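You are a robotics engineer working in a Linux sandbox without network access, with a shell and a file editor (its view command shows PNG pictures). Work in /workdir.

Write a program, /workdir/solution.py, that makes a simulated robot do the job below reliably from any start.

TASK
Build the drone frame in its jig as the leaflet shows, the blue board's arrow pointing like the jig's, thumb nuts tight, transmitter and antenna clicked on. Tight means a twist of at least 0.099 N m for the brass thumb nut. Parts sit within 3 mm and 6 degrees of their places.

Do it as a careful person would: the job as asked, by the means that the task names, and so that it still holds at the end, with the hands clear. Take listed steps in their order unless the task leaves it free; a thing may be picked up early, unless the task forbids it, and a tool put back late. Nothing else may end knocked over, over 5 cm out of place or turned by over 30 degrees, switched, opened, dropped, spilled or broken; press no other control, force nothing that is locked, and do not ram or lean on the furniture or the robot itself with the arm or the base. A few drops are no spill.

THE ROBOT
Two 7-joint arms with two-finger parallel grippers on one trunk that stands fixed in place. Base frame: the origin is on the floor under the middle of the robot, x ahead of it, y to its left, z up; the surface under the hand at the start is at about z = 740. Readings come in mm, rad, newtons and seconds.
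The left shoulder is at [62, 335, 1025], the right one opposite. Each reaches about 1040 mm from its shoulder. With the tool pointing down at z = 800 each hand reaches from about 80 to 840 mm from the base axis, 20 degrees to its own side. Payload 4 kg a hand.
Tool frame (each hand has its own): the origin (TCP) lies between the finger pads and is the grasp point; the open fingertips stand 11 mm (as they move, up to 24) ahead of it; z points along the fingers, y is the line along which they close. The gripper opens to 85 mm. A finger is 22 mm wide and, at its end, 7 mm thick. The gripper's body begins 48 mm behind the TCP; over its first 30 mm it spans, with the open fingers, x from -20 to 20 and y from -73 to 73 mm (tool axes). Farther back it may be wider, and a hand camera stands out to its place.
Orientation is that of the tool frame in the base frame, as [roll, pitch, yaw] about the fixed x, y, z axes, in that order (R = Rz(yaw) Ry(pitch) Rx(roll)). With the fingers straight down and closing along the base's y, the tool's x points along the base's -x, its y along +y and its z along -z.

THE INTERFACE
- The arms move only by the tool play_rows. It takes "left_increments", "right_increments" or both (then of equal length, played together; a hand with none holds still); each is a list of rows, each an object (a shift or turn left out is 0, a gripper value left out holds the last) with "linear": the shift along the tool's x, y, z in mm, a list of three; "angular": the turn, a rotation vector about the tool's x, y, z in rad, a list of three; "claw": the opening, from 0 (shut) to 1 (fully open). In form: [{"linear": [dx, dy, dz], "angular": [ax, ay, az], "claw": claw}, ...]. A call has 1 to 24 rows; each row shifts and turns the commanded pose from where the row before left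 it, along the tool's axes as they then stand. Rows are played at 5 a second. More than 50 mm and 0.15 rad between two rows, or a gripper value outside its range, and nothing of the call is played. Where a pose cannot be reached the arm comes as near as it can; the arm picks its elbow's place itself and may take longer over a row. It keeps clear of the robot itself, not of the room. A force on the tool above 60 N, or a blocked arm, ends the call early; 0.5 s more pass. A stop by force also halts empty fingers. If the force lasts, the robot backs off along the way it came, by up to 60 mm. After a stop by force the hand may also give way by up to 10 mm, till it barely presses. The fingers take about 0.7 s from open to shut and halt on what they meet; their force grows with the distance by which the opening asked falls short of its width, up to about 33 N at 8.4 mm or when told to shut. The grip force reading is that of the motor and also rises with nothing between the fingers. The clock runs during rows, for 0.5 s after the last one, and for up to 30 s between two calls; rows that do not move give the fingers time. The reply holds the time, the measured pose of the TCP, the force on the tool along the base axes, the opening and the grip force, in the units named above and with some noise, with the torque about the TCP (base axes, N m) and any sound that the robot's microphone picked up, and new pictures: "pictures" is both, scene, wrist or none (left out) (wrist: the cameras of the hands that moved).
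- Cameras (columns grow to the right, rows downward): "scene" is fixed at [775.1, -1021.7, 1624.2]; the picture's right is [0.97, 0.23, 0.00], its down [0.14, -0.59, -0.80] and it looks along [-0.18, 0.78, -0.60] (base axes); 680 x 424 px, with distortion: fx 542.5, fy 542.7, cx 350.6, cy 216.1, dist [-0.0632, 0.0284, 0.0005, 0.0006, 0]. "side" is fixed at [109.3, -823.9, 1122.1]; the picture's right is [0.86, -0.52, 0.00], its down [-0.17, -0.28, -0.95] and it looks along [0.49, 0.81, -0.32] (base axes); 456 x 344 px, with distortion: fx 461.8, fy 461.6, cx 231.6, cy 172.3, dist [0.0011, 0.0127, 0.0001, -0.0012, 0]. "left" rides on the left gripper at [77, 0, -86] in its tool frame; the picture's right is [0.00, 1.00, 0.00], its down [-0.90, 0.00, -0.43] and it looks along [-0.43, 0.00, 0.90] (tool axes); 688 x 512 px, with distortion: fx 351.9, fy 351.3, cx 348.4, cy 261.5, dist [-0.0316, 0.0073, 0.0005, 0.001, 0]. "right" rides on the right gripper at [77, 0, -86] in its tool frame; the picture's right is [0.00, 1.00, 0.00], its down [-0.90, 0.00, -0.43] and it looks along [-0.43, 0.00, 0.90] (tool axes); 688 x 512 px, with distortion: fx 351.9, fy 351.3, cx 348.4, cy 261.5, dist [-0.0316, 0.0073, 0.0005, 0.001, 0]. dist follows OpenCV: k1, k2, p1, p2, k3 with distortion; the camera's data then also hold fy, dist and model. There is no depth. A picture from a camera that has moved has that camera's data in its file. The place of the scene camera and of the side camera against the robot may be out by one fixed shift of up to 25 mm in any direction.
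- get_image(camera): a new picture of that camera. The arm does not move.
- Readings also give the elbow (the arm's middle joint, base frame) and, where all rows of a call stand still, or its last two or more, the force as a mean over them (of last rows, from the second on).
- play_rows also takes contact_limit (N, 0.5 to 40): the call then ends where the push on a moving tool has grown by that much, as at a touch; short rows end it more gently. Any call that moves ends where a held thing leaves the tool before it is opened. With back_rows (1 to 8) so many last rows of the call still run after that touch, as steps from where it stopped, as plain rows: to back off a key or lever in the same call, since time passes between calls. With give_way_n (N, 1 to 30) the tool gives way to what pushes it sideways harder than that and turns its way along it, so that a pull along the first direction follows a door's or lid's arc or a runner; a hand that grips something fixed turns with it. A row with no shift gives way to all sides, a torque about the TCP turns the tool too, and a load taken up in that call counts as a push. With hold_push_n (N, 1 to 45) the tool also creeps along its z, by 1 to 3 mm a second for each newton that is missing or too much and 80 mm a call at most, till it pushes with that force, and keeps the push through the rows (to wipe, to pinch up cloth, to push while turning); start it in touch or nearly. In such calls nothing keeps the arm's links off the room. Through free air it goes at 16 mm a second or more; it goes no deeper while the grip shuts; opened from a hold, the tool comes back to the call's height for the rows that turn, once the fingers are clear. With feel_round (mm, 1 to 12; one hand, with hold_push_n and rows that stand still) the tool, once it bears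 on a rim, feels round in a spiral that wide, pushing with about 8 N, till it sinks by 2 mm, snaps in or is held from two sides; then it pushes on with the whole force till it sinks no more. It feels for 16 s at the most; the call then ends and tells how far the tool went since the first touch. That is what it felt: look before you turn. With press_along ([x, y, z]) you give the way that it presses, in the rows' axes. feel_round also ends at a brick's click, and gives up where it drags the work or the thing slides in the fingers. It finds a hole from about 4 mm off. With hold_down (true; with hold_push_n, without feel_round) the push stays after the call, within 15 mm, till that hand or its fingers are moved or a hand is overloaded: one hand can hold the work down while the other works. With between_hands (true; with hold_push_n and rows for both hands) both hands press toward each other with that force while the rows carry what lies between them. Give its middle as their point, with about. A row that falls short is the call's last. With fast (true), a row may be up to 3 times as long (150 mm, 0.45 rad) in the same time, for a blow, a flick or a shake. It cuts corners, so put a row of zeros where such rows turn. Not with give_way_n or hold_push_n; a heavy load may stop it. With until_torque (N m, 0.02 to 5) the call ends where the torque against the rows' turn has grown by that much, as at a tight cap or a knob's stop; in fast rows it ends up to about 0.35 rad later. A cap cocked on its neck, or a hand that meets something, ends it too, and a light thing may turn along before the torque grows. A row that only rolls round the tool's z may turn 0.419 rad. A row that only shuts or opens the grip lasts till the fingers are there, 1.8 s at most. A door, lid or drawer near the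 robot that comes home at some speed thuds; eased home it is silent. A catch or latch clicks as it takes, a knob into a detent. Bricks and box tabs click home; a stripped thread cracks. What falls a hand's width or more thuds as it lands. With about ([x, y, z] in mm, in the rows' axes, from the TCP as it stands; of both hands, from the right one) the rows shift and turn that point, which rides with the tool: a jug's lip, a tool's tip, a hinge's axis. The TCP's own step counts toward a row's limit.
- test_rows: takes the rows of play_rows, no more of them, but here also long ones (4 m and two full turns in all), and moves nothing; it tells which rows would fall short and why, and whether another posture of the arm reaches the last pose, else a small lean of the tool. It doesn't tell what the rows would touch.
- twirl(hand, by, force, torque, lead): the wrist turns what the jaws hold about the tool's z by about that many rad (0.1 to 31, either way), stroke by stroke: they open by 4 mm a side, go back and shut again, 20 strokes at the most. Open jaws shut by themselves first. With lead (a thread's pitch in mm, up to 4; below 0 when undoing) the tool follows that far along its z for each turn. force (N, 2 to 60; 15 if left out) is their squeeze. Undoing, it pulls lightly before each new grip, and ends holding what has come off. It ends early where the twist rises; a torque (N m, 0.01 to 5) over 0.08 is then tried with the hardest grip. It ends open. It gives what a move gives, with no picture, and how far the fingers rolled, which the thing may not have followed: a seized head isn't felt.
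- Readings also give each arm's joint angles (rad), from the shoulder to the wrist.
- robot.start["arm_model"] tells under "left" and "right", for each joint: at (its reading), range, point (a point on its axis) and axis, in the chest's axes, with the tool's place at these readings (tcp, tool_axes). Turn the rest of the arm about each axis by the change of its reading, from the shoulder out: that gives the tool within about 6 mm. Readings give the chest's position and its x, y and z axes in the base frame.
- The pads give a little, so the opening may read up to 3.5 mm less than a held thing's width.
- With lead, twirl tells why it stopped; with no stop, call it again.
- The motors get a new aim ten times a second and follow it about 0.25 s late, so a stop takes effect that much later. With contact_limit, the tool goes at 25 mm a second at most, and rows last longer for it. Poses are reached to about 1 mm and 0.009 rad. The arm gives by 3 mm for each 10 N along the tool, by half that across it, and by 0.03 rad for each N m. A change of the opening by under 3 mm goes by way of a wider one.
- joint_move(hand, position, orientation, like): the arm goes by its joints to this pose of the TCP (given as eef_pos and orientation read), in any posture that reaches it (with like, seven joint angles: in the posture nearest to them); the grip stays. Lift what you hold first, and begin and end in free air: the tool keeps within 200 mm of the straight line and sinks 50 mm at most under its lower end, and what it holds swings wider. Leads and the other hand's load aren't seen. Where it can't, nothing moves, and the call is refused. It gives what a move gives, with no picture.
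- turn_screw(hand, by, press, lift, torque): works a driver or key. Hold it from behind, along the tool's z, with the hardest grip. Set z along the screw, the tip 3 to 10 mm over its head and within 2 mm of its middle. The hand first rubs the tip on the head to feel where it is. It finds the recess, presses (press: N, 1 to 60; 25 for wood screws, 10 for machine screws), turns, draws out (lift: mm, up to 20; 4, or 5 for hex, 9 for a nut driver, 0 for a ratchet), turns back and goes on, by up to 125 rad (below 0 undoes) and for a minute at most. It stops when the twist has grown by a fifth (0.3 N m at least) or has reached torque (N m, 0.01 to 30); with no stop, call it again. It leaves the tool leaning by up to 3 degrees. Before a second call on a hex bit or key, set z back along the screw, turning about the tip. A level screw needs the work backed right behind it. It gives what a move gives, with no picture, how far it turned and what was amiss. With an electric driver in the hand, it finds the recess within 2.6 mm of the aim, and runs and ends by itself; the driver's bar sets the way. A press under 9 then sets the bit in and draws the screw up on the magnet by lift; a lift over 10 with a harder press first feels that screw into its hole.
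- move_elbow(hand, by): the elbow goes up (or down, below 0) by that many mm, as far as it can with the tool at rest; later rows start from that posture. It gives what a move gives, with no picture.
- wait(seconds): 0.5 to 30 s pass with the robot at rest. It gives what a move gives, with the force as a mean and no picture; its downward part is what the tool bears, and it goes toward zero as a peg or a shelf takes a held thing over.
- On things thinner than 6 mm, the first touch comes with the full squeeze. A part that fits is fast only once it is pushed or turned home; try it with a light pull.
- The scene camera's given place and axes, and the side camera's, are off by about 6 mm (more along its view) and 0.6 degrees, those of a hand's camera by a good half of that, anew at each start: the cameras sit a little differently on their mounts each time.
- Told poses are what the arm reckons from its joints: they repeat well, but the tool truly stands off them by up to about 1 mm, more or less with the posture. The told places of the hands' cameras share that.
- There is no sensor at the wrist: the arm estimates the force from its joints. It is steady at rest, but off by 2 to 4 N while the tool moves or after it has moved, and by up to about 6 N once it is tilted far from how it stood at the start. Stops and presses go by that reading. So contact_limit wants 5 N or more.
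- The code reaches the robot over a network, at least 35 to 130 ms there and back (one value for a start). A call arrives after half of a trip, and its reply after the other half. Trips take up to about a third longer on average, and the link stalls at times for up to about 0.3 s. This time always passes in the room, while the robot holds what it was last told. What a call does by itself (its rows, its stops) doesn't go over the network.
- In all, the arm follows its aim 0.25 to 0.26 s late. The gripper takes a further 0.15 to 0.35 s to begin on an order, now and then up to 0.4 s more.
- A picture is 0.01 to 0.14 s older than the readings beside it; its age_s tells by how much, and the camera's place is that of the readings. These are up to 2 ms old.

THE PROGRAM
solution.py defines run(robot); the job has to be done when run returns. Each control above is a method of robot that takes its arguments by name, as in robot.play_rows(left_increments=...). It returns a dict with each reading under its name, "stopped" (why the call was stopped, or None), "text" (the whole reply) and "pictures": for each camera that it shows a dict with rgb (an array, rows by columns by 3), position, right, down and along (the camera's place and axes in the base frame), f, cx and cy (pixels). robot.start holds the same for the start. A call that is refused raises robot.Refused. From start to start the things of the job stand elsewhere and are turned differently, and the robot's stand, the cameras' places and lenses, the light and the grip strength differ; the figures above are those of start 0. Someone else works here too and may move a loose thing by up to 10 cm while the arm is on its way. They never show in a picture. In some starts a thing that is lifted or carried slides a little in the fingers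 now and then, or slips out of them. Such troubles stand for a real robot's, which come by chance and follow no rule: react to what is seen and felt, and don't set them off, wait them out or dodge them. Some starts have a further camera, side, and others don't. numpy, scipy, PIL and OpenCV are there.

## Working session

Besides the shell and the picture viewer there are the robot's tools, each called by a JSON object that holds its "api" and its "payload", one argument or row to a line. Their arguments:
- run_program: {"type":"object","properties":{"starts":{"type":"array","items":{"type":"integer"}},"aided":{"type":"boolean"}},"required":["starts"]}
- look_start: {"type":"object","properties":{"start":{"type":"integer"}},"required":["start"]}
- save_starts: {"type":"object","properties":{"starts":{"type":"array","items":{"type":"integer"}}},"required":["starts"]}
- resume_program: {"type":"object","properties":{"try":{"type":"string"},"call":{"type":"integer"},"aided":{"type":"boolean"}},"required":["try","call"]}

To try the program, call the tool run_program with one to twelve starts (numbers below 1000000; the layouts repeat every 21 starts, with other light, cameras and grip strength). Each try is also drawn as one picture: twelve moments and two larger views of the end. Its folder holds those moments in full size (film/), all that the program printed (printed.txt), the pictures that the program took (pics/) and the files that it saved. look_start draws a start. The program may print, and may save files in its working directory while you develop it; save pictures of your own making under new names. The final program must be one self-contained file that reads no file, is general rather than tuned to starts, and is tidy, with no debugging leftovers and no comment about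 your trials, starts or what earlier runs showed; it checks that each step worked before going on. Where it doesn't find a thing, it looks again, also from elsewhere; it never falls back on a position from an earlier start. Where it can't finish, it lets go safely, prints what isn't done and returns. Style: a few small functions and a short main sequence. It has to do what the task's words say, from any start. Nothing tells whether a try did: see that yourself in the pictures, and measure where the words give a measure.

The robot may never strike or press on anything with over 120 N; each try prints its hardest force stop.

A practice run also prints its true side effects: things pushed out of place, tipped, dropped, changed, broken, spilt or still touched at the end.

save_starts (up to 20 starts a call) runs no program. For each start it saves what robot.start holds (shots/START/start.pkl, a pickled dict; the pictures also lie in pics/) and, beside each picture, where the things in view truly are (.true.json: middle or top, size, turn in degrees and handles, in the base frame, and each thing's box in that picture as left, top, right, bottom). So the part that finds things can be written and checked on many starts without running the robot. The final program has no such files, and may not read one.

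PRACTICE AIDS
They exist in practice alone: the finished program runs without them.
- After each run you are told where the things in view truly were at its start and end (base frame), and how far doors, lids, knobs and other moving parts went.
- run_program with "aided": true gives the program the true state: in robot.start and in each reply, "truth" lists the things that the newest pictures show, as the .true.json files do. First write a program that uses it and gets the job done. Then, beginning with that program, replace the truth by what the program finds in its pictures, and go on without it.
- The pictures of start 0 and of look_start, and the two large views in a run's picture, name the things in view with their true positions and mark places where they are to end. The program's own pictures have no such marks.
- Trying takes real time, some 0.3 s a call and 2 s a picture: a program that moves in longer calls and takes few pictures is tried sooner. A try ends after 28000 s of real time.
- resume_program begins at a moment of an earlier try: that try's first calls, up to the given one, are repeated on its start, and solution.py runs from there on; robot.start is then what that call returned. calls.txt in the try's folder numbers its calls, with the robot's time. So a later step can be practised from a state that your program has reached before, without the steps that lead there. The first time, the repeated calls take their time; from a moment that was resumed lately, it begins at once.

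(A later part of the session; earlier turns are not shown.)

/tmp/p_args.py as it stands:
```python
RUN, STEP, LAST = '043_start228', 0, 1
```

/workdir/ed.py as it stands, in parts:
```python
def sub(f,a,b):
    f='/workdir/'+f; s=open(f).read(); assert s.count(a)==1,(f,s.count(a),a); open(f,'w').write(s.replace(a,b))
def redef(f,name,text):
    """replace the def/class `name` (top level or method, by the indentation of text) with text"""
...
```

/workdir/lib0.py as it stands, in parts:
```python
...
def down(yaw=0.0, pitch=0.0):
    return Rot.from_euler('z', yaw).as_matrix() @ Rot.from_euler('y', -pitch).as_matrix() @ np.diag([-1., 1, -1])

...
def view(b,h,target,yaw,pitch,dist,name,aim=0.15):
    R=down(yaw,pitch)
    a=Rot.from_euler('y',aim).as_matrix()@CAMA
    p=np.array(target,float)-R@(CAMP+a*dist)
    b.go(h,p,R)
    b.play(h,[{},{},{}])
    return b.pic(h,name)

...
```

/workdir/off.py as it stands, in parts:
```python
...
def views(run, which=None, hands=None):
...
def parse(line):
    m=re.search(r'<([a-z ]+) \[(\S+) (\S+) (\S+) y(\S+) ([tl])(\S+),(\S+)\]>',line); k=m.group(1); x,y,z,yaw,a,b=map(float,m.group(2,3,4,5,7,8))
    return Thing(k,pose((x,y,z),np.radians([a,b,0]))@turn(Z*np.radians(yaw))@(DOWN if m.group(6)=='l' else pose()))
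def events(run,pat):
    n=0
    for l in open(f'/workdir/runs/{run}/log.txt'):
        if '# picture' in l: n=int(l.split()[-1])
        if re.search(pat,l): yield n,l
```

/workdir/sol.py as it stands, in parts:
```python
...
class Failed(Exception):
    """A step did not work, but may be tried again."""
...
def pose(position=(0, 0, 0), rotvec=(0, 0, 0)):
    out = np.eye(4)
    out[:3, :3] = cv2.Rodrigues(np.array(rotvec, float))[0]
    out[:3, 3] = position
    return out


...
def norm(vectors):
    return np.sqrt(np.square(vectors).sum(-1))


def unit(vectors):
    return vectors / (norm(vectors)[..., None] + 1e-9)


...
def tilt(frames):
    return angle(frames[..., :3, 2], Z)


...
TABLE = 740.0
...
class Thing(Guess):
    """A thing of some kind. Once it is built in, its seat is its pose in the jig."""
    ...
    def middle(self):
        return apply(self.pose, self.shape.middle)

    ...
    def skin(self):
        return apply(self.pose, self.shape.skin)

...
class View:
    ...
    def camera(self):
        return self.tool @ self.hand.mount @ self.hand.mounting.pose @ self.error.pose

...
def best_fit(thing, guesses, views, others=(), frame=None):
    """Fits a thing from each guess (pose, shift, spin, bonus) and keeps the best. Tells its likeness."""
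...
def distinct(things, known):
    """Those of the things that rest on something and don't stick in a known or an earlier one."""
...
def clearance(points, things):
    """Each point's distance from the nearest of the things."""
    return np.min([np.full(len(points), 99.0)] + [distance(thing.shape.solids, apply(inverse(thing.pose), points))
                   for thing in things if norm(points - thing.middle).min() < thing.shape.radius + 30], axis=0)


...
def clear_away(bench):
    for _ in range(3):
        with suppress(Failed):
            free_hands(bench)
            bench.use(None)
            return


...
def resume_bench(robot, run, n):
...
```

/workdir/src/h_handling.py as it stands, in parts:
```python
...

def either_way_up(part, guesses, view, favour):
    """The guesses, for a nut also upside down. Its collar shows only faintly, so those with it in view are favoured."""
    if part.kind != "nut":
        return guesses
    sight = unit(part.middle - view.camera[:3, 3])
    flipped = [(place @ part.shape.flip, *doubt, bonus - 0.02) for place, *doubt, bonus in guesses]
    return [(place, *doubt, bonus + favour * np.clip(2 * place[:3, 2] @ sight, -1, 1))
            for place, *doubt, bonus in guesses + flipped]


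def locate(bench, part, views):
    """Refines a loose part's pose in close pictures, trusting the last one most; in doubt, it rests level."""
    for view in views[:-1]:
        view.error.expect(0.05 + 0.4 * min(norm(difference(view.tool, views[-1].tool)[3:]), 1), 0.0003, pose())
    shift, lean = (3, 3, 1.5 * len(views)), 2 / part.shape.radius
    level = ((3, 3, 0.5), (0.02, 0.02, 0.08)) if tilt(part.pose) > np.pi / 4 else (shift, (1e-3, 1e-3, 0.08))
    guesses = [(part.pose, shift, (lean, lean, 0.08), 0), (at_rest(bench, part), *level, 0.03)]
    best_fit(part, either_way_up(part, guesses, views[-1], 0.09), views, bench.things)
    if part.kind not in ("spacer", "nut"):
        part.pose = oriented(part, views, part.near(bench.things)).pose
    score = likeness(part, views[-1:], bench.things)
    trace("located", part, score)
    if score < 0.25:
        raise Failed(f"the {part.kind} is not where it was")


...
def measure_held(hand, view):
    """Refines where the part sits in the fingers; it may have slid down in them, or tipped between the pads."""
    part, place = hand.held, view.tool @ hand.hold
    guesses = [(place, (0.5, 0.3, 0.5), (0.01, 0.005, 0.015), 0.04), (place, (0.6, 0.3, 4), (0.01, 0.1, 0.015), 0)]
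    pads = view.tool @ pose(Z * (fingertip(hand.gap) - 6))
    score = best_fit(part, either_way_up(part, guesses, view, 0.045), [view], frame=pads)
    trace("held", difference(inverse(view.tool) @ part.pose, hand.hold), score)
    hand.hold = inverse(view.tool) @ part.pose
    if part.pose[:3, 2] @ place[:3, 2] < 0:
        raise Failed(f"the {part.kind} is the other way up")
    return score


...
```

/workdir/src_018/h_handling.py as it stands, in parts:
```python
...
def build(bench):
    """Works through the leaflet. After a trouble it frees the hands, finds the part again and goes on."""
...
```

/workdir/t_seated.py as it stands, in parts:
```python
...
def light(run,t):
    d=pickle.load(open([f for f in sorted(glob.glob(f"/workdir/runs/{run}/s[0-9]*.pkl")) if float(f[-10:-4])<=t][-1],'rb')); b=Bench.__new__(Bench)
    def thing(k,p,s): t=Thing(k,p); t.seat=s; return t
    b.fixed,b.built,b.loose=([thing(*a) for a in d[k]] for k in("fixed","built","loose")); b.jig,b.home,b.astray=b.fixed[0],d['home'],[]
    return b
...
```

View /workdir/runs/044_start228/film.png

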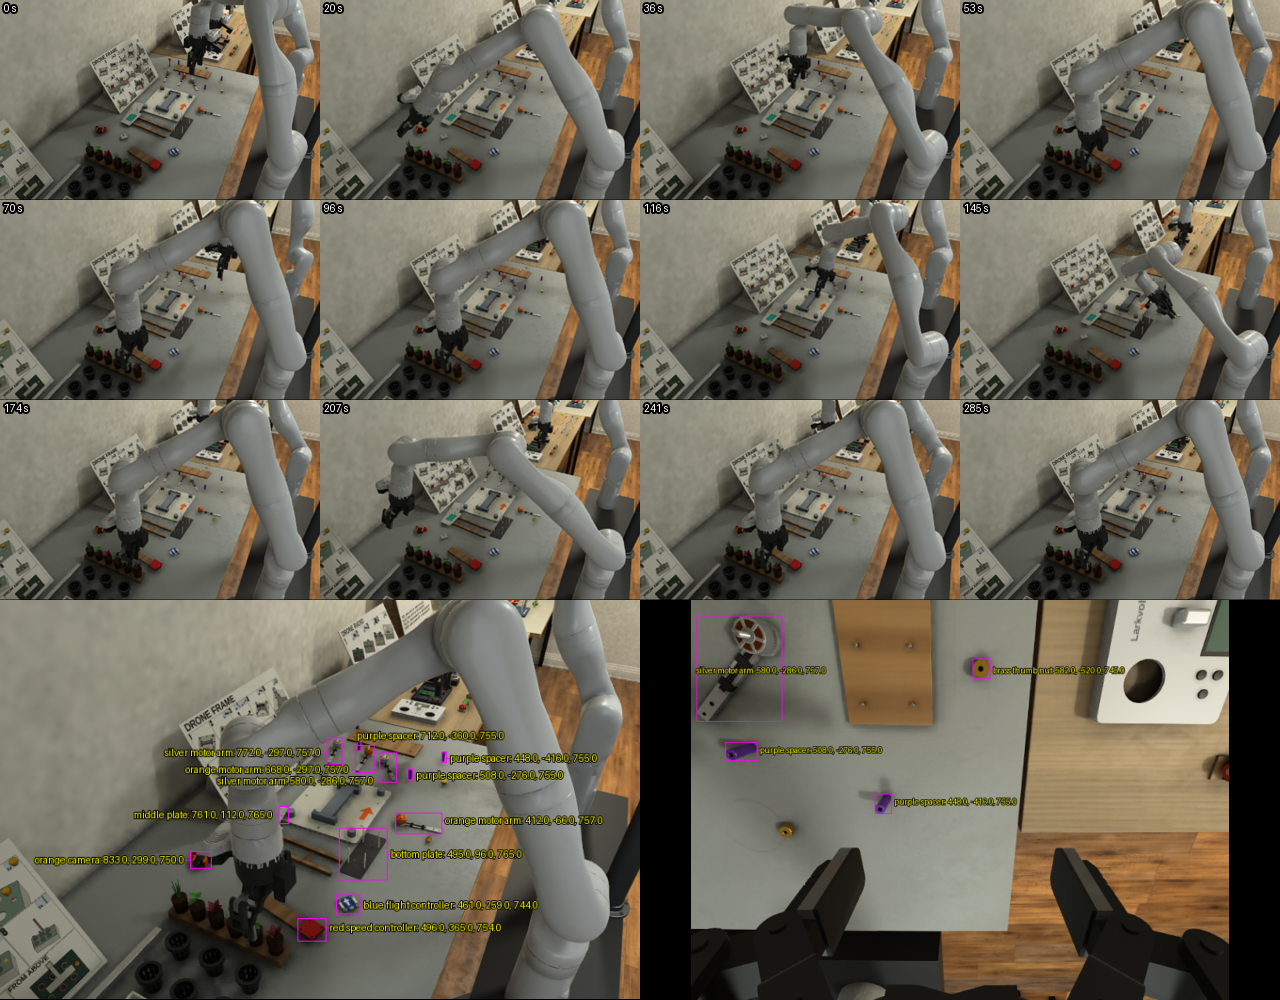

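```bash
cd /workdir; grep -v " \. " runs/044_start228/log.txt | sed -n 18,90p | cut -c1-170; ls runs/044_start228/pics | grep png | sort -n | head -12; cat src/f_bench.py
```

```text
  145.3 held (0.11 0.01 -0.06 -0.02 0.02 -0.01) 0.32
  160.0    # picture 5
  162.0    # picture 6
  164.3    # picture 7
  166.3    # picture 8
  166.3 candidate <nut [366.96 -22.95 745.27 y178.4 t4.1,43.7]> 0.55 4
  172.6    # picture 9
  175.2    # picture 10
  177.9    # picture 11
  180.7    # picture 12
  183.5    # picture 13
  186.4    # picture 14
  189.1    # picture 15
  192.7    # picture 16
  195.4    # picture 17
  195.4 candidate <nut [367.06 -23.34 746.27 y177.6 t6.0,49.3]> 0.42 3
  202.2    # picture 18
  204.8    # picture 19
  207.3    # picture 20
  210.1    # picture 21
  212.6    # picture 22
  215.2    # picture 23
  217.8    # picture 24
  220.6    # picture 25
  223.2    # picture 26
  223.2 candidate <nut [366.88 -24.56 746.31 y-176.5 t-6.3,46.7]> 0.47 3
  229.3    # picture 27
  232.7    # picture 28
  235.3    # picture 29
  238.8    # picture 30
  241.4    # picture 31
  244.0    # picture 32
  246.3    # picture 33
  250.0    # picture 34
  252.4    # picture 35
  252.4 candidate <nut [366.81 -23.42 745.96 y177.6 t6.2,48.9]> 0.46 3
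  258.5    # picture 36
  261.2    # picture 37
  264.0    # picture 38
  266.9    # picture 39
  269.5    # picture 40
  272.2    # picture 41
  275.4    # picture 42
  278.9    # picture 43
  281.4    # picture 44
  281.4 candidate <nut [375.34 -23.54 752.81 y-176.6 l-6.1,55.1]> 0.47 3
099_left.png
103_left.png
106_left.png
116_left.png
121_left.png
131_right.png
134_right.png
138_right.png
141_right.png
144_right.png
148_right.png
151_right.png


# ---------------------------------------------------------------- the bench

def seat_at(x, y, z, yaw=0.0):
    return pose((x, y, BED + z), Z * yaw)


def arm_seat(corner):
    return seat_at(*corner * STUD, 3, np.arctan2(*(corner * (np.cos(0.8727), np.sin(0.8727)))[::-1]))


# The leaflet's steps: each part and its seat in the jig, whose arrow is its x axis.
STEPS = [("bottom plate", seat_at(0, 0, 0)),
         *(("orange arm", arm_seat(corner)) for corner in CORNERS if corner[0] > 0),
         *(("silver arm", arm_seat(corner)) for corner in CORNERS if corner[0] < 0),
         ("middle plate", seat_at(0, 0, 8)), ("transmitter", seat_at(-66, 0, 10)),
         ("red board", seat_at(0, 0, 11)), ("blue board", seat_at(0, 0, 17.2)),
         *(("spacer", seat_at(*corner * STUD, 10)) for corner in CORNERS),
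         ("camera", seat_at(STUD[0], 0, 10)), ("top plate", seat_at(0, 0, 40)),
         *(("nut", seat_at(*corner * STUD, 42)) for corner in CORNERS), ("antenna", seat_at(-71, 0, 20))]

SURVEY = [(420, 470), (640, 470), (870, 470), (870, 280), (640, 280), (870, 95), (640, 95), (400, 95), (420, 280)]


class Bench:
    """The two hands, and where everything is. A part is built in, loose, or astray: to be looked for."""

    def __init__(self, robot):
        self.hands = [Hand(robot, side) for side in ("left", "right")]
        self.fixed, self.built, self.loose, self.astray = [], [], [], []
        self.jig, self.views, self.surveyed, self.tried, self.strokes = None, [], [], [], []

    @property
    def things(self):
        return self.fixed + self.built + self.loose

    @property
    def frame(self):
        """The pose that the seats go by: the jig's, give or take the bottom plate's play in it."""
        return self.built[0].pose @ inverse(self.built[0].seat) if self.built else self.jig.pose

    @property
    def todo(self):
        return [(kind, seat) for kind, seat in STEPS
                if not any(part.kind == kind and np.allclose(part.seat[:, 3], seat[:, 3]) for part in self.built)]

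    def file(self, part, group, seat=None):
        for parts in (self.built, self.loose, self.astray):
            parts[:] = [other for other in parts if other is not part] + [part] * (parts is group)
        part.seat = seat

    @contextmanager
    def handling(self, *parts):
        """After a trouble, these parts may be anywhere."""
        try:
            yield
        except Failed:
            for part in parts:
                self.file(part, self.astray)
            raise

    def seat_of(self, part, above=2.2, awry=0.065):
        """The open seat in which the part sits, at most that far above it and that much awry, if there is one."""
        ways = [way for kind, seat in self.todo if kind == part.kind for way in ways_round(kind, seat)]
        for way, off in sorted(((way, difference(part.pose, self.frame @ way)) for way in ways), key=lambda pair: abs(pair[1][5])):
            if norm(off[:2]) < 2.3 and -3 < off[2] < above and norm(off[3:] * (1, 1, WAYS.get(part.kind) != 16)) < awry:
                return way
        return None

    def missing(self, kind):
        return sum(step == kind for step, _ in STEPS) - sum(thing.kind == kind for thing in self.things)

    def use(self, hand):
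        for other in self.hands:
            if other is not hand:
                other.park()
        return hand

    def onlooker(self, spot):
        """The hand nearest to the spot, opened so that its camera has a clear view."""
        hand = self.use(min(self.hands, key=lambda hand: norm(hand.shoulder - spot)))
        hand.open(85, wait=False)
        return hand

    def survey(self, hand):
        self.use(hand).open(85, wait=False)
        views = [hand.look_at(np.array([x, y * np.sign(hand.shoulder[1]), TABLE]) + RANDOM.uniform(-15, 15, 3), 335)
                 for x, y in SURVEY]
        for view in views:
            view.error.expect(0.5, 0.0015)
        self.views = [view for view in self.views if view.hand is not hand] + views
        return views

    def get_ready(self):
        """Finds the jig, calibrates each hand's camera on it, and finds the leaflet and the parts."""
        surveys = {hand: self.survey(hand) for hand in self.hands}
        for hand, views in surveys.items():
            hand.grey = table_colour(views)
            hand.edge = table_edge(views, np.sign(hand.shoulder[1]))
        jigs = [jig for views in surveys.values() for jig in detect("jig", 1, views, [])]
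        if not jigs:
            raise Failed("the jig is not found")
        self.jig = max(jigs, key=lambda jig: resemblance(jig.shape, jig.pose[None], self.views)[0])
        for hand in self.hands[::-1]:
            self.calibrate(self.use(hand), surveys[hand])
        self.home, self.fixed = self.jig.pose, [self.jig, find_leaflet(self.jig, self.views)]
        for hand in self.hands:
            hand.fence = self.fixed[1].pose[0, 3] - 45
        for kind in list(MARKS)[1:]:
            self.take_stock(kind, self.views)
        self.surveyed = [Thing(part.kind, part.pose) for part in self.loose]
        trace("found", self.things)

    def calibrate(self, hand, views):
        """The jig, seen from all round, tells how the camera is turned on its mount; the finger pads tell where it sits."""
        point = self.jig.middle + 50 * unit((hand.shoulder - self.jig.middle) * (1, 1, 0))
        views = [view for view in views if view.sees(self.jig.middle[None])[0]]
        for yaw, away in ((-2, 250), (0, 230), (2, 250)):
            views.append(hand.look_at(point, away, hand.azimuth(point) + yaw))
            views[-1].error.expect(0.7, 0.001)
        level = pose((*self.jig.pose[:2, 3], TABLE), Z * np.arctan2(*self.jig.pose[1::-1, 0]))
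        self.jig.expect((10, 10, 0.5), (0.002, 0.002, 0.1), level)
        hand.mounting.expect((3, 3, 6), 0.006)
        fit([self.jig], views, (), (20, 20, 14, 14, 10, 8, 5, 3, 2, 2))
        trace("calibrated", self.jig, difference(hand.mounting.pose, pose()), agreement(self.jig, views))
        view, pads = views[-1], Thing("finger pads", views[-1].tool, 1e-4, 1e-6)
        view.fingers, view.error = pads.shape, Guess(pose(), 1e-4, 1e-6)
        hand.mounting.expect(2, 1e-6)
        fit([pads], [view], (), (8, 6, 4, 3, 2, 2))
        trace("pads", difference(hand.mounting.pose, hand.mounting.expected))
        hand.mounting.expect(1e-4, 1e-6)

    def take_stock(self, kind, views, hints=()):
        """Adds those missing parts of this kind that the pictures show."""
        found = detect(kind, self.missing(kind), views, self.things, hints)
        for part in found:
            seat = None if kind in FASTENED else self.seat_of(part)
            self.file(part, self.loose if seat is None else self.built, seat)
        return found

    def find(self, kind, hints=()):
        """Looks over the whole table for a part of this kind."""
        for hand in sorted(self.hands, key=lambda hand: sum(norm(hand.shoulder - hint[:3, 3]) for hint in hints)) * 2:
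            if self.take_stock(kind, self.survey(hand), hints):
                return
        raise Lost(f"no {kind} is to be found")

    def find_again(self, part):
        """Looks round the spot where a part last was, and then everywhere."""
        spot = np.r_[part.middle[:2], TABLE]
        hand = self.onlooker(spot)
        views = [hand.look_at(spot + (100, 0, 0) + (*corner * (45, 60), 0), 280) for corner in CORNERS]
        for view in views:
            view.error.expect(0.2, 0.0007)
        hints = [part.pose] + [self.frame @ seat for kind, seat in self.todo if kind == part.kind == self.todo[0][0]]
        if not self.take_stock(part.kind, views, hints) and self.missing(part.kind):
            self.find(part.kind, hints)
        trace("again", [thing for thing in self.built[-1:] + self.loose[-1:] if thing.kind == part.kind][::-1])
        self.astray.remove(part)

    def measure(self, view):
        """Locates the jig and what is built in it, as this picture has them."""
        self.jig.expect((3, 3, 1), (0.004, 0.004, 0.01), self.home)
        for body, reaches in (([self.jig], (14, 9, 5, 3, 2)), ([p for p in self.built if "arm" not in p.kind], (5, 3, 2, 2))):
            for part in self.built:
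                part.expect((0.7, 0.7, 0.1), (0.001, 0.001, 0.01), self.jig.pose @ part.seat)
            if body:
                fit(body, [view], self.things, reaches)
        trace("measured", self.jig, difference(self.frame, self.jig.pose))
        for part in self.built[1:]:
            if part.kind not in FASTENED and absent(part, view, self.things):
                self.file(part, self.astray)
                raise Failed(f"the {part.kind} has left its seat")

    def clutter(self, points):
        """How many of the lower points no picture shows with bare table, flat wood or a known part behind them."""
        views = sorted(self.views, key=lambda view: norm(view.camera[:3, 3] - points[0]))[:6]
        points = points[points[:, 2] < TABLE + 95]
        flat = [view.paint_at(points, "grey") + view.paint_at(points, "wood") * (points[:, 2] > TABLE + 12) for view in views]
        points = points[np.max(flat, 0) < 0.55]
        return (clearance(points, self.surveyed) > 8).sum() if len(points) else 0
```

```bash
cd /workdir; cat src/d_finding.py
```

```text
# ---------------------------------------------------------------- finding

def table_colour(views):
    colours = np.vstack([view.rgb[:300:6, ::6].reshape(-1, 3) for view in views]).astype(float)
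    plain = (np.ptp(colours, axis=1) < 0.3 * colours.max(1)) & (colours.max(1) > 0.6 * np.median(colours))
    return np.median(colours[plain], axis=0)


def table_edge(views, side):
    """How far to that side the table reaches."""
    for y in range(300, 700, 10):
        strip = np.array([(x, side * y, TABLE) for x in range(330, 1000, 10)])
        if (np.max([view.paint_at(strip, "grey") for view in views], 0) > 0.6).mean() < 0.1:
            break
    return y


# For each kind: the paint that gives it away, and the least and greatest half width of a patch of it.
MARKS = {"jig": ("orange", 7, 17), "spacer": ("purple", 2.5, 9), "top plate": ("teal", 4, 24), "red board": ("red", 9, 30),
         "blue board": ("blue", 2.5, 24), "antenna": ("red", 4, 13), "nut": ("brass", 3, 12),
         "camera": ("orange", 3, 14), "orange arm": ("orange", 8, 20), "silver arm": ("orange", 1.2, 16),
         "middle plate": ("brass", 0.8, 4.5), "transmitter": ("brass", 0.8, 5), "bottom plate": ("black", 11, 45)}
STRAPS = ("black", 3, 9)


def seeds(kind, mark, view, known):
    """Spots where a thing of this kind may show the mark, but for those that belong to a known thing."""
    (paint, thinnest, thickest), eye = mark, view.camera[:3, 3]
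    mask = cv2.morphologyEx(np.uint8(view.paints[..., PAINTS.index(paint)] > 35), cv2.MORPH_CLOSE, np.ones((7, 7)))
    depth = cv2.distanceTransform(mask, cv2.DIST_L2, 3)
    smooth = cv2.GaussianBlur(depth, (0, 0), 2)
    rows, columns = np.nonzero((smooth == cv2.dilate(smooth, np.ones((17, 17)))) & (depth > 0))
    spots = view.spot(np.c_[columns, rows], TABLE + 4 + SHAPES[kind].patches[paint][:, 2].mean())
    widths = depth[rows, columns] * apply(inverse(view.camera), spots)[:, 2] / view.focal[0]
    on_table = (spots[:, 0] > 200) & (spots[:, 0] < 1080) & (np.abs(spots[:, 1]) < view.hand.edge + 10)
    spots = spots[(widths > thinnest) & (widths < thickest) & on_table]
    covers = [thing for thing in known if thing.kind not in ("jig", "middle plate", "top plate") and thing.seat is None]
    theirs = np.vstack([-1e4 * X] + [apply(thing.pose, thing.shape.patches.get(paint, np.zeros((0, 3)))) for thing in known])
    return [(paint, eye, spot) for spot in spots[view.sees(spots, covers)]
            if norm(np.cross(theirs - eye, unit(spot - eye))).min() > 4]


def resemblance(shape, places, views, paints=None):
    """For each pose, how well the pictures show the shape's paints and edges there."""
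    shares = []
    for paint in paints or shape.patches:
        points = shape.patches[paint] @ places[:, :3, :3].transpose(0, 2, 1) + places[:, None, :3, 3]
        shares += [np.mean([view.paint_at(points, paint).mean(1) for view in views], 0)] * (1 + (paint == "edge"))
    return np.exp(np.log(np.add(shares, 0.05)).mean(0))


def shaken(shape, places, spread):
    count = len(places)
    size = spread * RANDOM.uniform(0.2, 1.3, (count, 1)) * np.where(RANDOM.random((count, 1)) < 0.5, 1, (1, 1, 0, 0, 0, 1))
    step = RANDOM.normal(size=(count, 6)) * size
    out = places.copy()
    out[:, :3, :3] = Rotation.from_rotvec(step[:, 3:] / shape.radius).as_matrix() @ places[:, :3, :3]
    out[:, :3, 3] += step[:, :3] + (places[:, :3, :3] - out[:, :3, :3]) @ shape.middle
    return out


def lowest(shape, places):
    return places[..., 2, 3] + (places[..., 2, :3] @ shape.skin[::3].T).min(-1)


def search(shape, seed, floors, leans, views, trials):
    """For each lean, the pose that fits the pictures best of those with the seed's paint on its ray; the best first."""
    (paint, eye, spot), count, brood = seed, trials * len(leans), 20
    angles = np.c_[RANDOM.uniform(-np.pi, np.pi, count), np.repeat(leans, trials), RANDOM.uniform(-np.pi, np.pi, count)]
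    toppled = min(leans) > 0.7
    if toppled and shape.radius > 60:
        angles[:, 0] = np.pi * (angles[:, 0] > 0) + RANDOM.normal(0, 0.25, count)
    places = np.tile(pose(), (count, 1, 1))
    places[:, :3, :3] = Rotation.from_euler("zxz", angles).as_matrix()
    heights = TABLE + RANDOM.choice(floors, count) - lowest(shape, places)
    marks = np.einsum("nij,nj->ni", places[:, :3, :3], RANDOM.choice(shape.patches[paint], count))
    places[:, :3, 3] = eye + np.outer(heights + marks[:, 2] - eye[2], spot - eye) / (spot - eye)[2] - marks
    for size in np.geomspace(2 + shape.radius / 8, 0.7, 14):
        scores = resemblance(shape, places, views, (paint, "edge") * toppled) * (lowest(shape, places) > TABLE - 5)
        scores = (scores * (places[:, 2, 2] + 12) / 13).reshape(len(leans), -1)
        best = places.reshape(len(leans), -1, 4, 4)[np.arange(len(leans)), scores.argmax(1)]
        if scores.max() < 0.3 - size / 100:
            return []
        places = shaken(shape, np.repeat(best, brood, 0), size)
        places[::brood] = best
    return [best[k] for k in np.argsort(-scores.max(1)) if scores[k].max() > max(0.34, 0.9 * scores.max())]


def showing(thing, paint, views, others):
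    """How much the pictures show the paint at each visible point where the thing has it."""
    points, covers = apply(thing.pose, thing.shape.patches[paint]), [thing, *thing.near(others)]
    return np.concatenate([view.paint_at(points[view.sees(points, covers)], paint) for view in views])


def likeness(thing, views, others=()):
    """From 0 to 1: how well the pictures show this thing at its pose, as far as nothing hides it."""
    shares = [np.r_[showing(thing, paint, views, others), 0, 1].mean() for paint in thing.shape.patches]
    return agreement(thing, views, others) * np.exp(np.log(shares).mean())


def absent(thing, view, others):
    """Tells whether the thing's telling paint and its edges are missing where the picture should show them."""
    seen = showing(thing, MARKS[thing.kind][0], [view], others)
    return len(seen) > 14 and seen.mean() < 0.06 and agreement(thing, [view], others) < 0.15


def refit(thing, views, others=()):
    """Fits a thing from its expected pose, and from the likeliest of many within its doubt. Tells its likeness."""
    starts, results = [thing.expected], []
    for best in np.zeros((2, 6)):
        for size, count in ((1, 200), (0.5, 80), (0.25, 60)):
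            steps = np.r_[[best], best + size * RANDOM.normal(size=(count, 6))]
            places = np.array([nudged(thing.expected, thing.doubt @ step) for step in steps])
            best = steps[np.argmax(resemblance(thing.shape, places, views) - norm(steps) / 100)]
        starts.append(nudged(thing.expected, thing.doubt @ best))
    for thing.pose in starts:
        fit([thing], views, others, (7, 5, 3, 2, 2))
        strain = norm(np.linalg.solve(thing.doubt, difference(thing.pose, thing.expected)))
        results.append((likeness(thing, views, others) - strain / 100, thing.pose))
    score, thing.pose = max(results, key=lambda result: result[0])
    fit([thing], views, others, (3, 2))
    return score


def best_fit(thing, guesses, views, others=(), frame=None):
    """Fits a thing from each guess (pose, shift, spin, bonus) and keeps the best. Tells its likeness."""
    results = []
    for place, shift, spin, bonus in guesses:
        thing.expect(shift, spin, place, frame)
        results.append((refit(thing, views, others), bonus, thing.pose))
    trace("fits", [sum(result[:2]) for result in results])
    score, _, thing.pose = max(results, key=lambda result: sum(result[:2]))
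    return score


def oriented(thing, views, others=()):
    """Of the poses that look nearly alike, the one that fits best; in doubt, the right way up."""
    flips = [turn(Z * np.pi * k / 2) for k in np.arange(4 / WAYS.get(thing.kind, 1))] + [thing.shape.flip]
    rivals = [Thing(thing.kind, thing.pose @ flip, 8, 3 / thing.shape.radius) for flip in flips]
    doubt = 0.05 if thing.kind in (*ARMS, "nut", "antenna") else 1
    return max(rivals, key=lambda rival: likeness(rival, views, others) - doubt * (tilt(rival.pose) > 2))


def candidates(kind, seed, views, known, thorough):
    """Things that may be at a seed, with their scores. A thorough search also tries them toppled in every way."""
    shape, spot = SHAPES[kind], seed[2]
    views = sorted((view for view in views if view.sees(spot[None])[0]),
                   key=lambda view: norm(view.camera[:3, 3] - spot) + 200 * (view.hand.shoulder[1] * spot[1] < 0))[:4]
    if not views:
        return
    floors = [0, 0, 9, 11, BED, *{thing.seat[2, 3] + thing.shape.solids[0, 6] for thing in known
                                  if thing.seat is not None and norm(thing.middle - spot) < thing.shape.radius + 50}]
    leans = [0, 0, 0, 0, 0.1, 0.25] + ([0.8, 1.57] if shape.radius < 38 else [0.2, 0.3])
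    if kind == "jig":
        floors, leans = [0], [0] * 8
    places = search(shape, seed, floors, leans, views[:3], 125)[:1]
    for leans in ([0, 0.1, 0.2, 0.3, 0.4, 0.5, 0.65], [0.8, 1.2, 1.57, 1.57, 1.57, 2, 2.4, 2.4, 3]) * thorough:
        places += search(shape, seed, floors, leans, views[:3], 400)[:2]
    for place in places:
        thing = oriented(Thing(kind, place), views[:3], known)
        fit([thing], views, known, (8, 6, 4, 3, 2, 2))
        yield scored(thing, views, known)


def scored(thing, views, known):
    """The thing the right way round, after its score: less if it is toppled or seen only once, none for the other kind of arm."""
    thing = oriented(thing, views[:3], known)
    score = likeness(thing, views, known)
    if thing.kind in ARMS:
        bell = showing(Thing("orange arm", thing.pose), "orange metal", views, known)
        score *= ((bell - 0.4).sum() > 0) == (thing.kind == "orange arm")
    trace("candidate", thing, score, len(views))
    return score * (max(thing.pose[2, 2], 0) + 6) / 7 * (1 if len(views) > 1 else 0.7), thing


def detect(kind, count, views, known, hints=()):
    """Up to so many things of this kind besides the known things. Hints are poses to try first, and to search round."""
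    found = []
    for thing in (Thing(kind, place, 2, 1.5 / SHAPES[kind].radius) for place in hints):
        if near := [view for view in views if view.sees(thing.middle[None])[0]][-4:]:
            refit(thing, near, known)
            found.append(scored(thing, near, known))
    paint, thinnest, _ = MARKS[kind]
    for mark in [MARKS[kind]] + ([(paint, thinnest / 3, thinnest)] + [STRAPS] * (kind in ARMS)) * bool(hints):
        queue, tried = [seed for view in views for seed in seeds(kind, mark, view, known)], []
        for seed in sorted(queue, key=lambda seed: sum(norm(seed[2] - hint[:3, 3]) for hint in hints[:1])):
            sure = distinct([thing for score, thing in found if score > 0.55 - 0.1 * bool(hints and tried)], known)
            if len(sure) < count and clearance(seed[2][None], sure)[0] > min(SHAPES[kind].radius / 5, 7) \
                    and all(norm(seed[2] - spot) > 3 + 2 * mark[1] for spot in tried):
                tried.append(seed[2])
                found += candidates(kind, seed, views, known, bool(hints) and len(tried) < 9)
    return distinct([thing for score, thing in sorted(found, key=lambda pair: -pair[0]) if score > 0.25], known)[:count]


def distinct(things, known):
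    """Those of the things that rest on something and don't stick in a known or an earlier one."""
    kept = []
    for thing in things:
        skin = thing.skin
        room, height = clearance(skin, [*known, *kept]), skin[:, 2].min() - TABLE
        if height > -8 and (height < 45 or room.min() < 5) and (room < -0.7).mean() < 0.4 \
                and all(norm(thing.middle - other.middle) > 0.6 * thing.shape.radius
                        for other in [*known, *kept] if abs(other.shape.radius - thing.shape.radius) < 1):
            kept.append(thing)
    return kept


def find_leaflet(jig, views):
    places = np.array([jig.pose @ pose((x, y, 0), Z * yaw) @ turn(X * np.pi / 3)
                       for x, y, yaw in product(range(-200, 201, 7), range(125, 260, 5), np.linspace(-0.14, 0.14, 9))])
    views = [view for view in views if view.sees(apply(jig.pose, [(0, 230, 60)]))[0]]
    return Thing("leaflet", places[resemblance(SHAPES["leaflet"], places, views).argmax()])


def clearance(points, things):
    """Each point's distance from the nearest of the things."""
    return np.min([np.full(len(points), 99.0)] + [distance(thing.shape.solids, apply(inverse(thing.pose), points))
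                   for thing in things if norm(points - thing.middle).min() < thing.shape.radius + 30], axis=0)
```

```bash
cd /workdir; cat dev.py; sed -n 1,40p t_seated.py; grep " found " runs/043_start228/log.txt | tr '>' '\n' | cut -c1-90; ls runs/044_start228 | grep -v "^v"
```

```text
import pickle as _pk, time as _time, sys as _sys
_LOG = []
_N = [0, 0.0]
def _fmt(a):
    if isinstance(a, Thing):
        return f"<{a.kind} {_fmt(a.pose)}>"
    if isinstance(a, np.ndarray) and a.shape == (4, 4):
        if a[2, 2] < -0.2:
            t = attitude(a); return f"[{t[0]:.2f} {t[1]:.2f} {t[2]:.2f} y{np.degrees(t[3]):.1f} l{np.degrees(t[4]):.1f},{np.degrees(t[5]):.1f}]"
        l = swing(Z, a[:3, 2]); b = turn(-l) @ a
        return f"[{a[0,3]:.2f} {a[1,3]:.2f} {a[2,3]:.2f} y{np.degrees(np.arctan2(b[1,0],b[0,0])):.1f} t{np.degrees(l[0]):.1f},{np.degrees(l[1]):.1f}]"
    if isinstance(a, np.ndarray) and a.shape == (6,):
        return "(" + " ".join(f"{v:.2f}" for v in np.r_[a[:3], np.degrees(a[3:])]) + ")"
    if isinstance(a, np.ndarray):
        return str(np.round(a, 2).tolist())
    if isinstance(a, (float, np.floating)):
        return f"{a:.2f}"
    if isinstance(a, (list, tuple)):
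        return "[" + ", ".join(_fmt(v) for v in a) + "]"
    return str(a)
def trace(what, *args):
    if what == "play":
        h, n, o = args; r = h.reply; _N[1] = r["time"]
        extra = {k: v for k, v in r.items() if not k.startswith(("left_", "right_", "chest", "left joints allow", "right joints allow")) and k not in ("text", "time", "pictures", "truth", "stopped")}
        o = {k: v for k, v in o.items() if k != "press_along"}
        line = f"   . {h.side[0]} {n} {o or ''} {_fmt(h.tool)} e{_fmt(difference(h.tool, h.aim))} g{h.gap} F{h.force.tolist()} q{np.round(h.joints,1).tolist()} {r['stopped'] or ''} {extra or ''}"
    elif what == "picture":
        h, p = args; _N[0] += 1
        with open(f"v{_N[0]:03d}.pkl", "wb") as f:
            q = dict(p); q["rgb"] = cv2.imencode(".png", p["rgb"])[1]
            _pk.dump(dict(picture=q, side=h.side, gap=h.gap, tool=h.tool, mount=h.mount, mounting=h.mounting.pose, grey=getattr(h, 'grey', None)), f)
        line = f"   # picture {_N[0]}"
    elif what == "step":
        b, kind = args; n = len(b.built)
        pack = lambda ts: [(t.kind, t.pose, t.seat) for t in ts]
        _pk.dump(dict(time=_N[1], pic=_N[0], home=b.home, **dict(zip(['origin'], _N[2:])), fixed=pack(b.fixed), built=pack(b.built), loose=pack(b.loose),
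                      hands=[{k: getattr(h, k) for k in ("aim", "claw", "fence", "edge", "mount", "grey", "shoulder", "sense", "rest")} | dict(mounting=h.mounting.pose) for h in b.hands]), open(f"s{_N[1]:06.1f}.pkl", "wb"))
        import os, shutil
        if not os.path.exists(f"state{n:02d}.pkl"):
            shutil.copy(f"s{_N[1]:06.1f}.pkl", f"state{n:02d}.pkl")
        line = f"STEP {n} {kind} cpu {_time.process_time():.0f}"
    else:
        line = what + " " + " ".join(_fmt(a) for a in args)
    with open("log.txt", "a") as f:
        f.write(f"{_N[1]:7.1f} {line}\n")


def resume_bench(robot, run, n):
    import glob
    d = _pk.load(open(f"/workdir/runs/{run}/state{n:02d}.pkl" if isinstance(n, int) else [f for f in sorted(glob.glob(f"/workdir/runs/{run}/s[0-9]*.pkl")) if float(f[-10:-4]) <= n][-1], "rb")); b = Bench.__new__(Bench); b.hands = []
    for side, s in zip(("left", "right"), d["hands"]):
        h = Hand.__new__(Hand); h.edge = 690 if side == "left" else 440; h.__dict__.update(s); h.robot, h.side, h.held, h.hold, h.heard, h.stuck, h.posture = robot, side, None, None, "", False, np.array([0, .4, 0, 1.4, 0, 1.4, 0])
        h.mounting = Guess(s["mounting"], 1e-4, 1e-6); b.hands.append(h)
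        if robot:
            h.note(robot.start if "left_eef_pos" in robot.start else robot.wait(seconds=0.5)); h.aim = h.tool
    def thing(k, p, seat):
        t = Thing(k, p); t.seat = seat; return t
    b.fixed, b.built, b.loose = ([thing(*a) for a in d[k]] for k in ("fixed", "built", "loose"))
    b.jig, b.home, b.views, b.astray, b.tried, b.strokes = b.fixed[0], d["home"], [], [], [], []
    _N[2:] = [d.get("origin", run)]
    b.surveyed = [thing(*a) for a in _pk.load(open(f"/workdir/runs/{_N[2]}/state00.pkl", "rb"))["loose"]]
    for i in [*range(1, 10), *range(13, 22)] if _N[2] < '039' else range(1, 19):
        v = _pk.load(open(f"/workdir/runs/{_N[2]}/v{i:03d}.pkl", "rb")); p = v["picture"]; p["rgb"] = cv2.imdecode(p["rgb"], 1)
        h = b.hands[v["side"] == "right"]; g = getattr(h, "gap", 85), getattr(h, "tool", h.aim); h.gap, h.tool = v["gap"], v.get("tool", camera_pose(p) @ inverse(h.mount)); b.views.append(View(h, p)); h.gap, h.tool = g
    return b
from off import *
import sys,collections
R=collections.defaultdict(list)
def light(run,t):
    d=pickle.load(open([f for f in sorted(glob.glob(f"/workdir/runs/{run}/s[0-9]*.pkl")) if float(f[-10:-4])<=t][-1],'rb')); b=Bench.__new__(Bench)
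    def thing(k,p,s): t=Thing(k,p); t.seat=s; return t
    b.fixed,b.built,b.loose=([thing(*a) for a in d[k]] for k in("fixed","built","loose")); b.jig,b.home,b.astray=b.fixed[0],d['home'],[]
    return b
if __name__=='__main__':
  for run in sys.argv[1:]:
    for n,l in events(run,' (located|short|seated) '):
        w=l.split(); t=float(w[0])
        if run.endswith('169') and t>3600: break
        if w[1]=='located': last=parse(l); continue
        m=re.search(r'(short|seated) ([a-z ]+) .*?\((.*)\)',l); off=np.array(m.group(3).split(),float)
        if w[1]=='short': rel=off; continue
        b=light(run,t-1); b2=light(run,t+25); kind=m.group(2)
        part=min((p for p in b.loose if p.kind==kind),key=lambda p:norm(p.middle-last.middle))
        if len(b2.built)<=len(b.built): continue
        seat=b2.built[len(b.built)].seat; part.pose=pose(-rel[:3])@b2.frame@seat
        v=views(run,[n])[0]; v.hand.look=lambda:v; log={}
        sol.trace=lambda what,*a: log.__setitem__(what,a)
        try: ok=seated(b,v.hand,part,seat)
        except Failed as e: print(run,t,e); continue
        _,d,s=log['seated']; f=log['fits'][0]; R[kind].append([s,norm(d[:2]),d[2],f[0]-f[1]])
        if not ok or f[1]>f[0]: print(run[-3:],t,kind,ok,fmt(d),fmt(f),flush=True)
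  for k,v in R.items(): print(k,len(v),'score/xy/z/margin',*np.percentile(v,[0,50,100],axis=0).T.round(2))
  110.1 found [<jig [637.88 -49.98 739.98 y-89.9 t-0.1,0.0]
, <leaflet [822.89 -59.76 739.97 y-91.9 t-2.1,-60.0]
, <spacer [713.00 -360.19 739.91 y-2.8 t-0.0,-0.0]
, <spacer [448.95 -415.89 740.03 y-13.6 t0.1,0.1]
, <spacer [508.90 -276.00 739.28 y-68.8 t0.3,0.0]
, <spacer [769.17 -473.94 748.31 y143.6 t0.1,-0.2]
, <top plate [746.75 155.84 752.43 y86.1 t-0.3,-0.1]
, <red board [496.05 364.47 751.10 y167.6 t-0.3,0.6]
, <blue board [461.18 258.14 739.74 y-36.2 t0.1,0.3]
, <antenna [819.13 -436.29 740.07 y96.1 t0.1,-0.0]
, <nut [672.70 -84.25 749.34 y-173.8 t0.5,2.1]
, <nut [742.54 -167.12 749.40 y-112.5 t0.7,-1.0]
, <nut [407.82 -291.46 739.31 y-49.1 t-0.1,5.7]
, <nut [579.95 -521.21 739.00 y10.0 t-3.5,12.1]
, <camera [836.26 286.48 739.89 y106.5 t0.0,-0.2]
, <orange arm [370.51 -70.00 739.27 y6.2 t0.2,-0.1]
, <orange arm [665.48 -255.01 739.68 y-86.3 t-0.2,-0.0]
, <silver arm [763.32 -255.71 740.15 y-78.0 t-0.1,-0.4]
, <silver arm [554.30 -253.42 739.80 y-50.5 t0.2,-0.5]
, <middle plate [760.80 111.67 754.04 y97.8 t-0.5,-0.3]
, <transmitter [707.47 281.44 740.11 y141.5 t-0.5,-0.4]
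, <bottom plate [495.34 95.82 739.74 y-90.8 t-0.1,0.1]
]
calls.txt
film
film.png
log.txt
pics
printed.txt
s0000.0.pkl
solution.py
state00.pkl
```

```bash
cd /workdir; export OMP_NUM_THREADS=1; cat off.py; cat > t_lost.py <<'E'
from off import *
b=resume_bench(None,'043_start228',0)
known=[t for t in b.things if not (t.kind=='nut' and abs(t.pose[0,3]-672)<3)]
nut=Thing('nut',pose((366.96,-22.95,745.27),np.radians((4.1,43.7,0))))
room=clearance(nut.skin,known); print(nut.skin[:,2].min()-TABLE,(room<-0.7).mean(),room.min())
for t in known: print(t.kind,round(t.shape.radius,1),round(norm(t.middle-nut.middle)),round(clearance(nut.skin,[t]).min(),1))
print(distinct([nut],known))
E
python t_lost.py
```

```text
# offline helpers
import sol, pickle, glob, types, time
from sol import *
from rect import pack
sol.trace=lambda *a: None
fmt=sol._fmt
def views(run, which=None, hands=None):
    hands={} if hands is None else hands; out=[]
    fs=sorted(glob.glob(f'/workdir/runs/{run}/v[0-9]*.pkl')) if which is None else [f'/workdir/runs/{run}/v{i:03d}.pkl' for i in which]
    for f in fs:
        d=pickle.load(open(f,'rb')); p=d['picture']; p['rgb']=cv2.imdecode(p['rgb'],1)
        h=hands.setdefault(d['side'],Hand.__new__(Hand))
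        if not hasattr(h,'side'):
            h.side=d['side']; h.edge=690; h.mount=d['mount']; h.mounting=Guess(d['mounting'],1e-4,1e-6); h.shoulder=np.array([61,335 if h.side=='left' else -335,1025.]); h.grey=d.get('grey')
        h.gap=d['gap']; h.tool=d.get('tool',camera_pose(p)@inverse(h.mount)); out.append(View(h,p))
    return out
def bgr(v,gamma=0.8): return (255*(v.rgb/255)**gamma).astype(np.uint8)[...,::-1].copy()
def overlay(v,things,others=(),centre=None,half=None,size=400):
    if half is None: A=np.array([[size/688,0,0],[0,size/688,0]]); wh=(size,size*512//688)
    else:
        c=v.pixels(things[0].middle if centre is None else centre); s=size/2/half; A=np.array([[s,0,size/2-s*c[0]],[0,s,size/2-s*c[1]]]); wh=(size,size)
    im=cv2.warpAffine(bgr(v),A,wh,flags=cv2.INTER_CUBIC)
    for t in things:
        pts=v.edges(t,t.near([*things,*others]),2)[0]
        for p in v.pixels(pts): cv2.circle(im,tuple(np.int32((p@A[:,:2].T+A[:,2])*16)),9,(0,255,0),-1,cv2.LINE_AA,4)
    return im
def grid(ims,n,out='/workdir/view/a.png'): pack([ims[i:i+n] for i in range(0,len(ims),n)],out)
def surveyed(s,run='009'):
    vs=views(f'{run}_start{s}'); k,m=pickle.load(open(f'/workdir/view/det{s}.pkl','rb'))
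    for h,p in zip((vs[0].hand,vs[6].hand),m): h.grey=table_colour([v for v in vs if v.hand is h]); h.mounting.expect(1e-4,1e-6,p)
    for v in vs: v.error.expect(.4,.001)
    return vs,[Thing(*a) for a in k]
def surveyed2(s):
    vs=views(f'010_start{s}'); k,m=pickle.load(open(f'/workdir/view/cal{s}.pkl','rb'))
    for h,p in zip((vs[0].hand,vs[9].hand),m): h.grey=table_colour([v for v in vs[:18] if v.hand is h]); h.mounting.expect(1e-4,1e-6,p)
    for v in vs: v.error.expect(.6,.002)
    return vs,[Thing(*a) for a in k]
import re
def parse(line):
    m=re.search(r'<([a-z ]+) \[(\S+) (\S+) (\S+) y(\S+) ([tl])(\S+),(\S+)\]>',line); k=m.group(1); x,y,z,yaw,a,b=map(float,m.group(2,3,4,5,7,8))
    return Thing(k,pose((x,y,z),np.radians([a,b,0]))@turn(Z*np.radians(yaw))@(DOWN if m.group(6)=='l' else pose()))
def events(run,pat):
    n=0
    for l in open(f'/workdir/runs/{run}/log.txt'):
        if '# picture' in l: n=int(l.split()[-1])
        if re.search(pat,l): yield n,l
1.3739927070378144 0.0 32.807915121506724
jig 164.2 269 99.0
leaflet 264.3 587 99.0
spacer 15.9 480 99.0
spacer 15.9 400 99.0
spacer 15.9 288 99.0
spacer 15.9 602 99.0
top plate 57.3 417 99.0
red board 27.5 408 99.0
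blue board 26.3 296 99.0
antenna 29.2 610 99.0
nut 9.3 399 99.0
nut 9.3 271 99.0
nut 9.3 540 99.0
camera 33.8 563 99.0
orange arm 63.8 59 32.8
orange arm 63.8 404 99.0
silver arm 63.8 485 99.0
silver arm 63.8 336 99.0
middle plate 83.2 413 99.0
transmitter 19.8 454 99.0
bottom plate 87.2 173 99.0
[<sol.Thing object at 0x7fdc686cbed0>]
```

```bash
cd /workdir; python - <<'E'
from ed import *
redef('src/h_handling.py','either_way_up','''
def either_way_up(nut, guesses, view):
    """The guesses, and each of them upside down. A nut's collar shows only faintly, so those with it in view are favoured."""
    sight = unit(nut.middle - view.camera[:3, 3])
    flipped = [(place @ nut.shape.flip, *doubt, bonus - 0.02) for place, *doubt, bonus in guesses]
    return [(place, *doubt, bonus + 0.09 * np.clip(2 * place[:3, 2] @ sight, -1, 1))
            for place, *doubt, bonus in guesses + flipped]
''')
sub('src/h_handling.py','best_fit(part, either_way_up(part, guesses, views[-1], 0.09), views, bench.things)','best_fit(part, either_way_up(part, guesses, views[-1]) if part.kind == "nut" else guesses, views, bench.things)')
sub('src/h_handling.py','either_way_up(part, guesses, view, 0.045)','guesses')
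sub('src/h_handling.py','''    if part.pose[:3, 2] @ place[:3, 2] < 0:
        raise Failed(f"the {part.kind} is the other way up")
''','')
E
cat > p_resume.py <<'E'


def run(robot):
    bench = resume_bench(robot, RUN, STEP)
    plain = globals()["trace"]
    class Enough(Exception): pass
    def tr(what, *a):
        plain(what, *a)
        if what == "step" and len(bench.built) >= LAST:
            raise Enough
    build.__globals__["trace"] = tr
    try:
        build(bench)
    except Enough:
        pass
    finally:
        clear_away(bench)
E
./rs 043_start228 0 3; export OMP_NUM_THREADS=1
cat > t_flip4.py <<'E'
from t_seated import *
run='042_start208'; vs=[]
for n,l in events(run,' (located|STEP|grasped|TROUBLE) '):
    w=l.split(); t=float(w[0]); log={}
    sol.trace=lambda what,*a: log.__setitem__(what,a)
    if t>3300: break
    if w[1]=='located' and '<nut' in l:
        p=parse(l); v=views(run,[n])[0]; vs=[u for u in vs if u.hand.side==v.hand.side]+[v]; b=light(run,t); b.loose=[]
        t0=tilt(p.pose)
        try: locate(b,p,vs)
        except Failed: continue
        f=log['fits'][0]; print(t,'L%d'%len(vs),p.middle.round(),round(np.degrees(t0)),round(np.degrees(tilt(p.pose))),round(max(f[2:])-max(f[:2]),2),flush=True)
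    else: vs=[]
E
python t_flip4.py | head -40
```

```text
1797 lines
['80 110.1 s play_rows', '81 110.2 s get_image'] 110.1
152.7 L1 [700.  56. 752.] 0 0 -0.2
155.9 L2 [700.  56. 754.] 0 0 -0.08
182.6 L1 [ 557. -136.  746.] 90 90 -0.1
185.8 L2 [ 556. -136.  748.] 88 88 -0.08
1097.2 L1 [ 553. -161.  744.] 9 171 0.07
1102.2 L2 [ 553. -161.  744.] 17 180 0.03
1132.5 L1 [444.   0. 745.] 16 180 0.01
1138.1 L2 [445.   0. 745.] 0 176 0.06
1267.6 L1 [658. -42. 808.] 6 18 -0.04
1272.3 L2 [659. -40. 808.] 6 180 0.09
1329.1 L1 [444.   3. 743.] 16 180 0.03
1335.4 L2 [445.   2. 743.] 13 180 0.04
1360.5 L1 [446.   0. 745.] 11 180 0.1
1364.5 L2 [446.   0. 744.] 5 180 0.04
1369.0 L3 [446.  -0. 745.] 5 174 0.04
1394.3 L1 [446.   1. 745.] 11 180 0.0
1397.4 L2 [445.   1. 744.] 8 180 0.04
1423.4 L1 [445.   1. 745.] 9 180 0.09
1427.4 L2 [445.   1. 744.] 0 180 0.07
1551.7 L1 [657. -41. 808.] 0 3 -0.08
1555.3 L2 [658. -41. 809.] 0 180 0.09
1700.2 L1 [658. -40. 812.] 5 180 0.06
1703.9 L2 [658. -40. 811.] 0 180 0.09
1960.1 L1 [657. -43. 807.] 3 4 -0.02
1964.1 L2 [657. -43. 809.] 5 180 0.0
2096.7 L1 [658. -42. 810.] 0 173 0.03
2101.2 L2 [657. -42. 811.] 0 180 0.12
2574.2 L1 [656. -41. 809.] 39 0 -0.01
2580.2 L2 [658. -40. 809.] 0 180 0.07
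2585.1 L3 [659. -41. 807.] 6 7 -0.0
2717.1 L1 [658. -40. 811.] 20 180 0.01
2721.1 L2 [658. -40. 811.] 20 180 0.06
2754.2 L1 [656. -41. 808.] 0 0 -0.05
2759.9 L2 [657. -41. 809.] 0 180 0.09
2764.7 L3 [658. -41. 809.] 0 180 0.02
3158.6 L1 [659. -42. 809.] 4 176 0.02
3164.8 L2 [658. -43. 811.] 0 180 0.11
```

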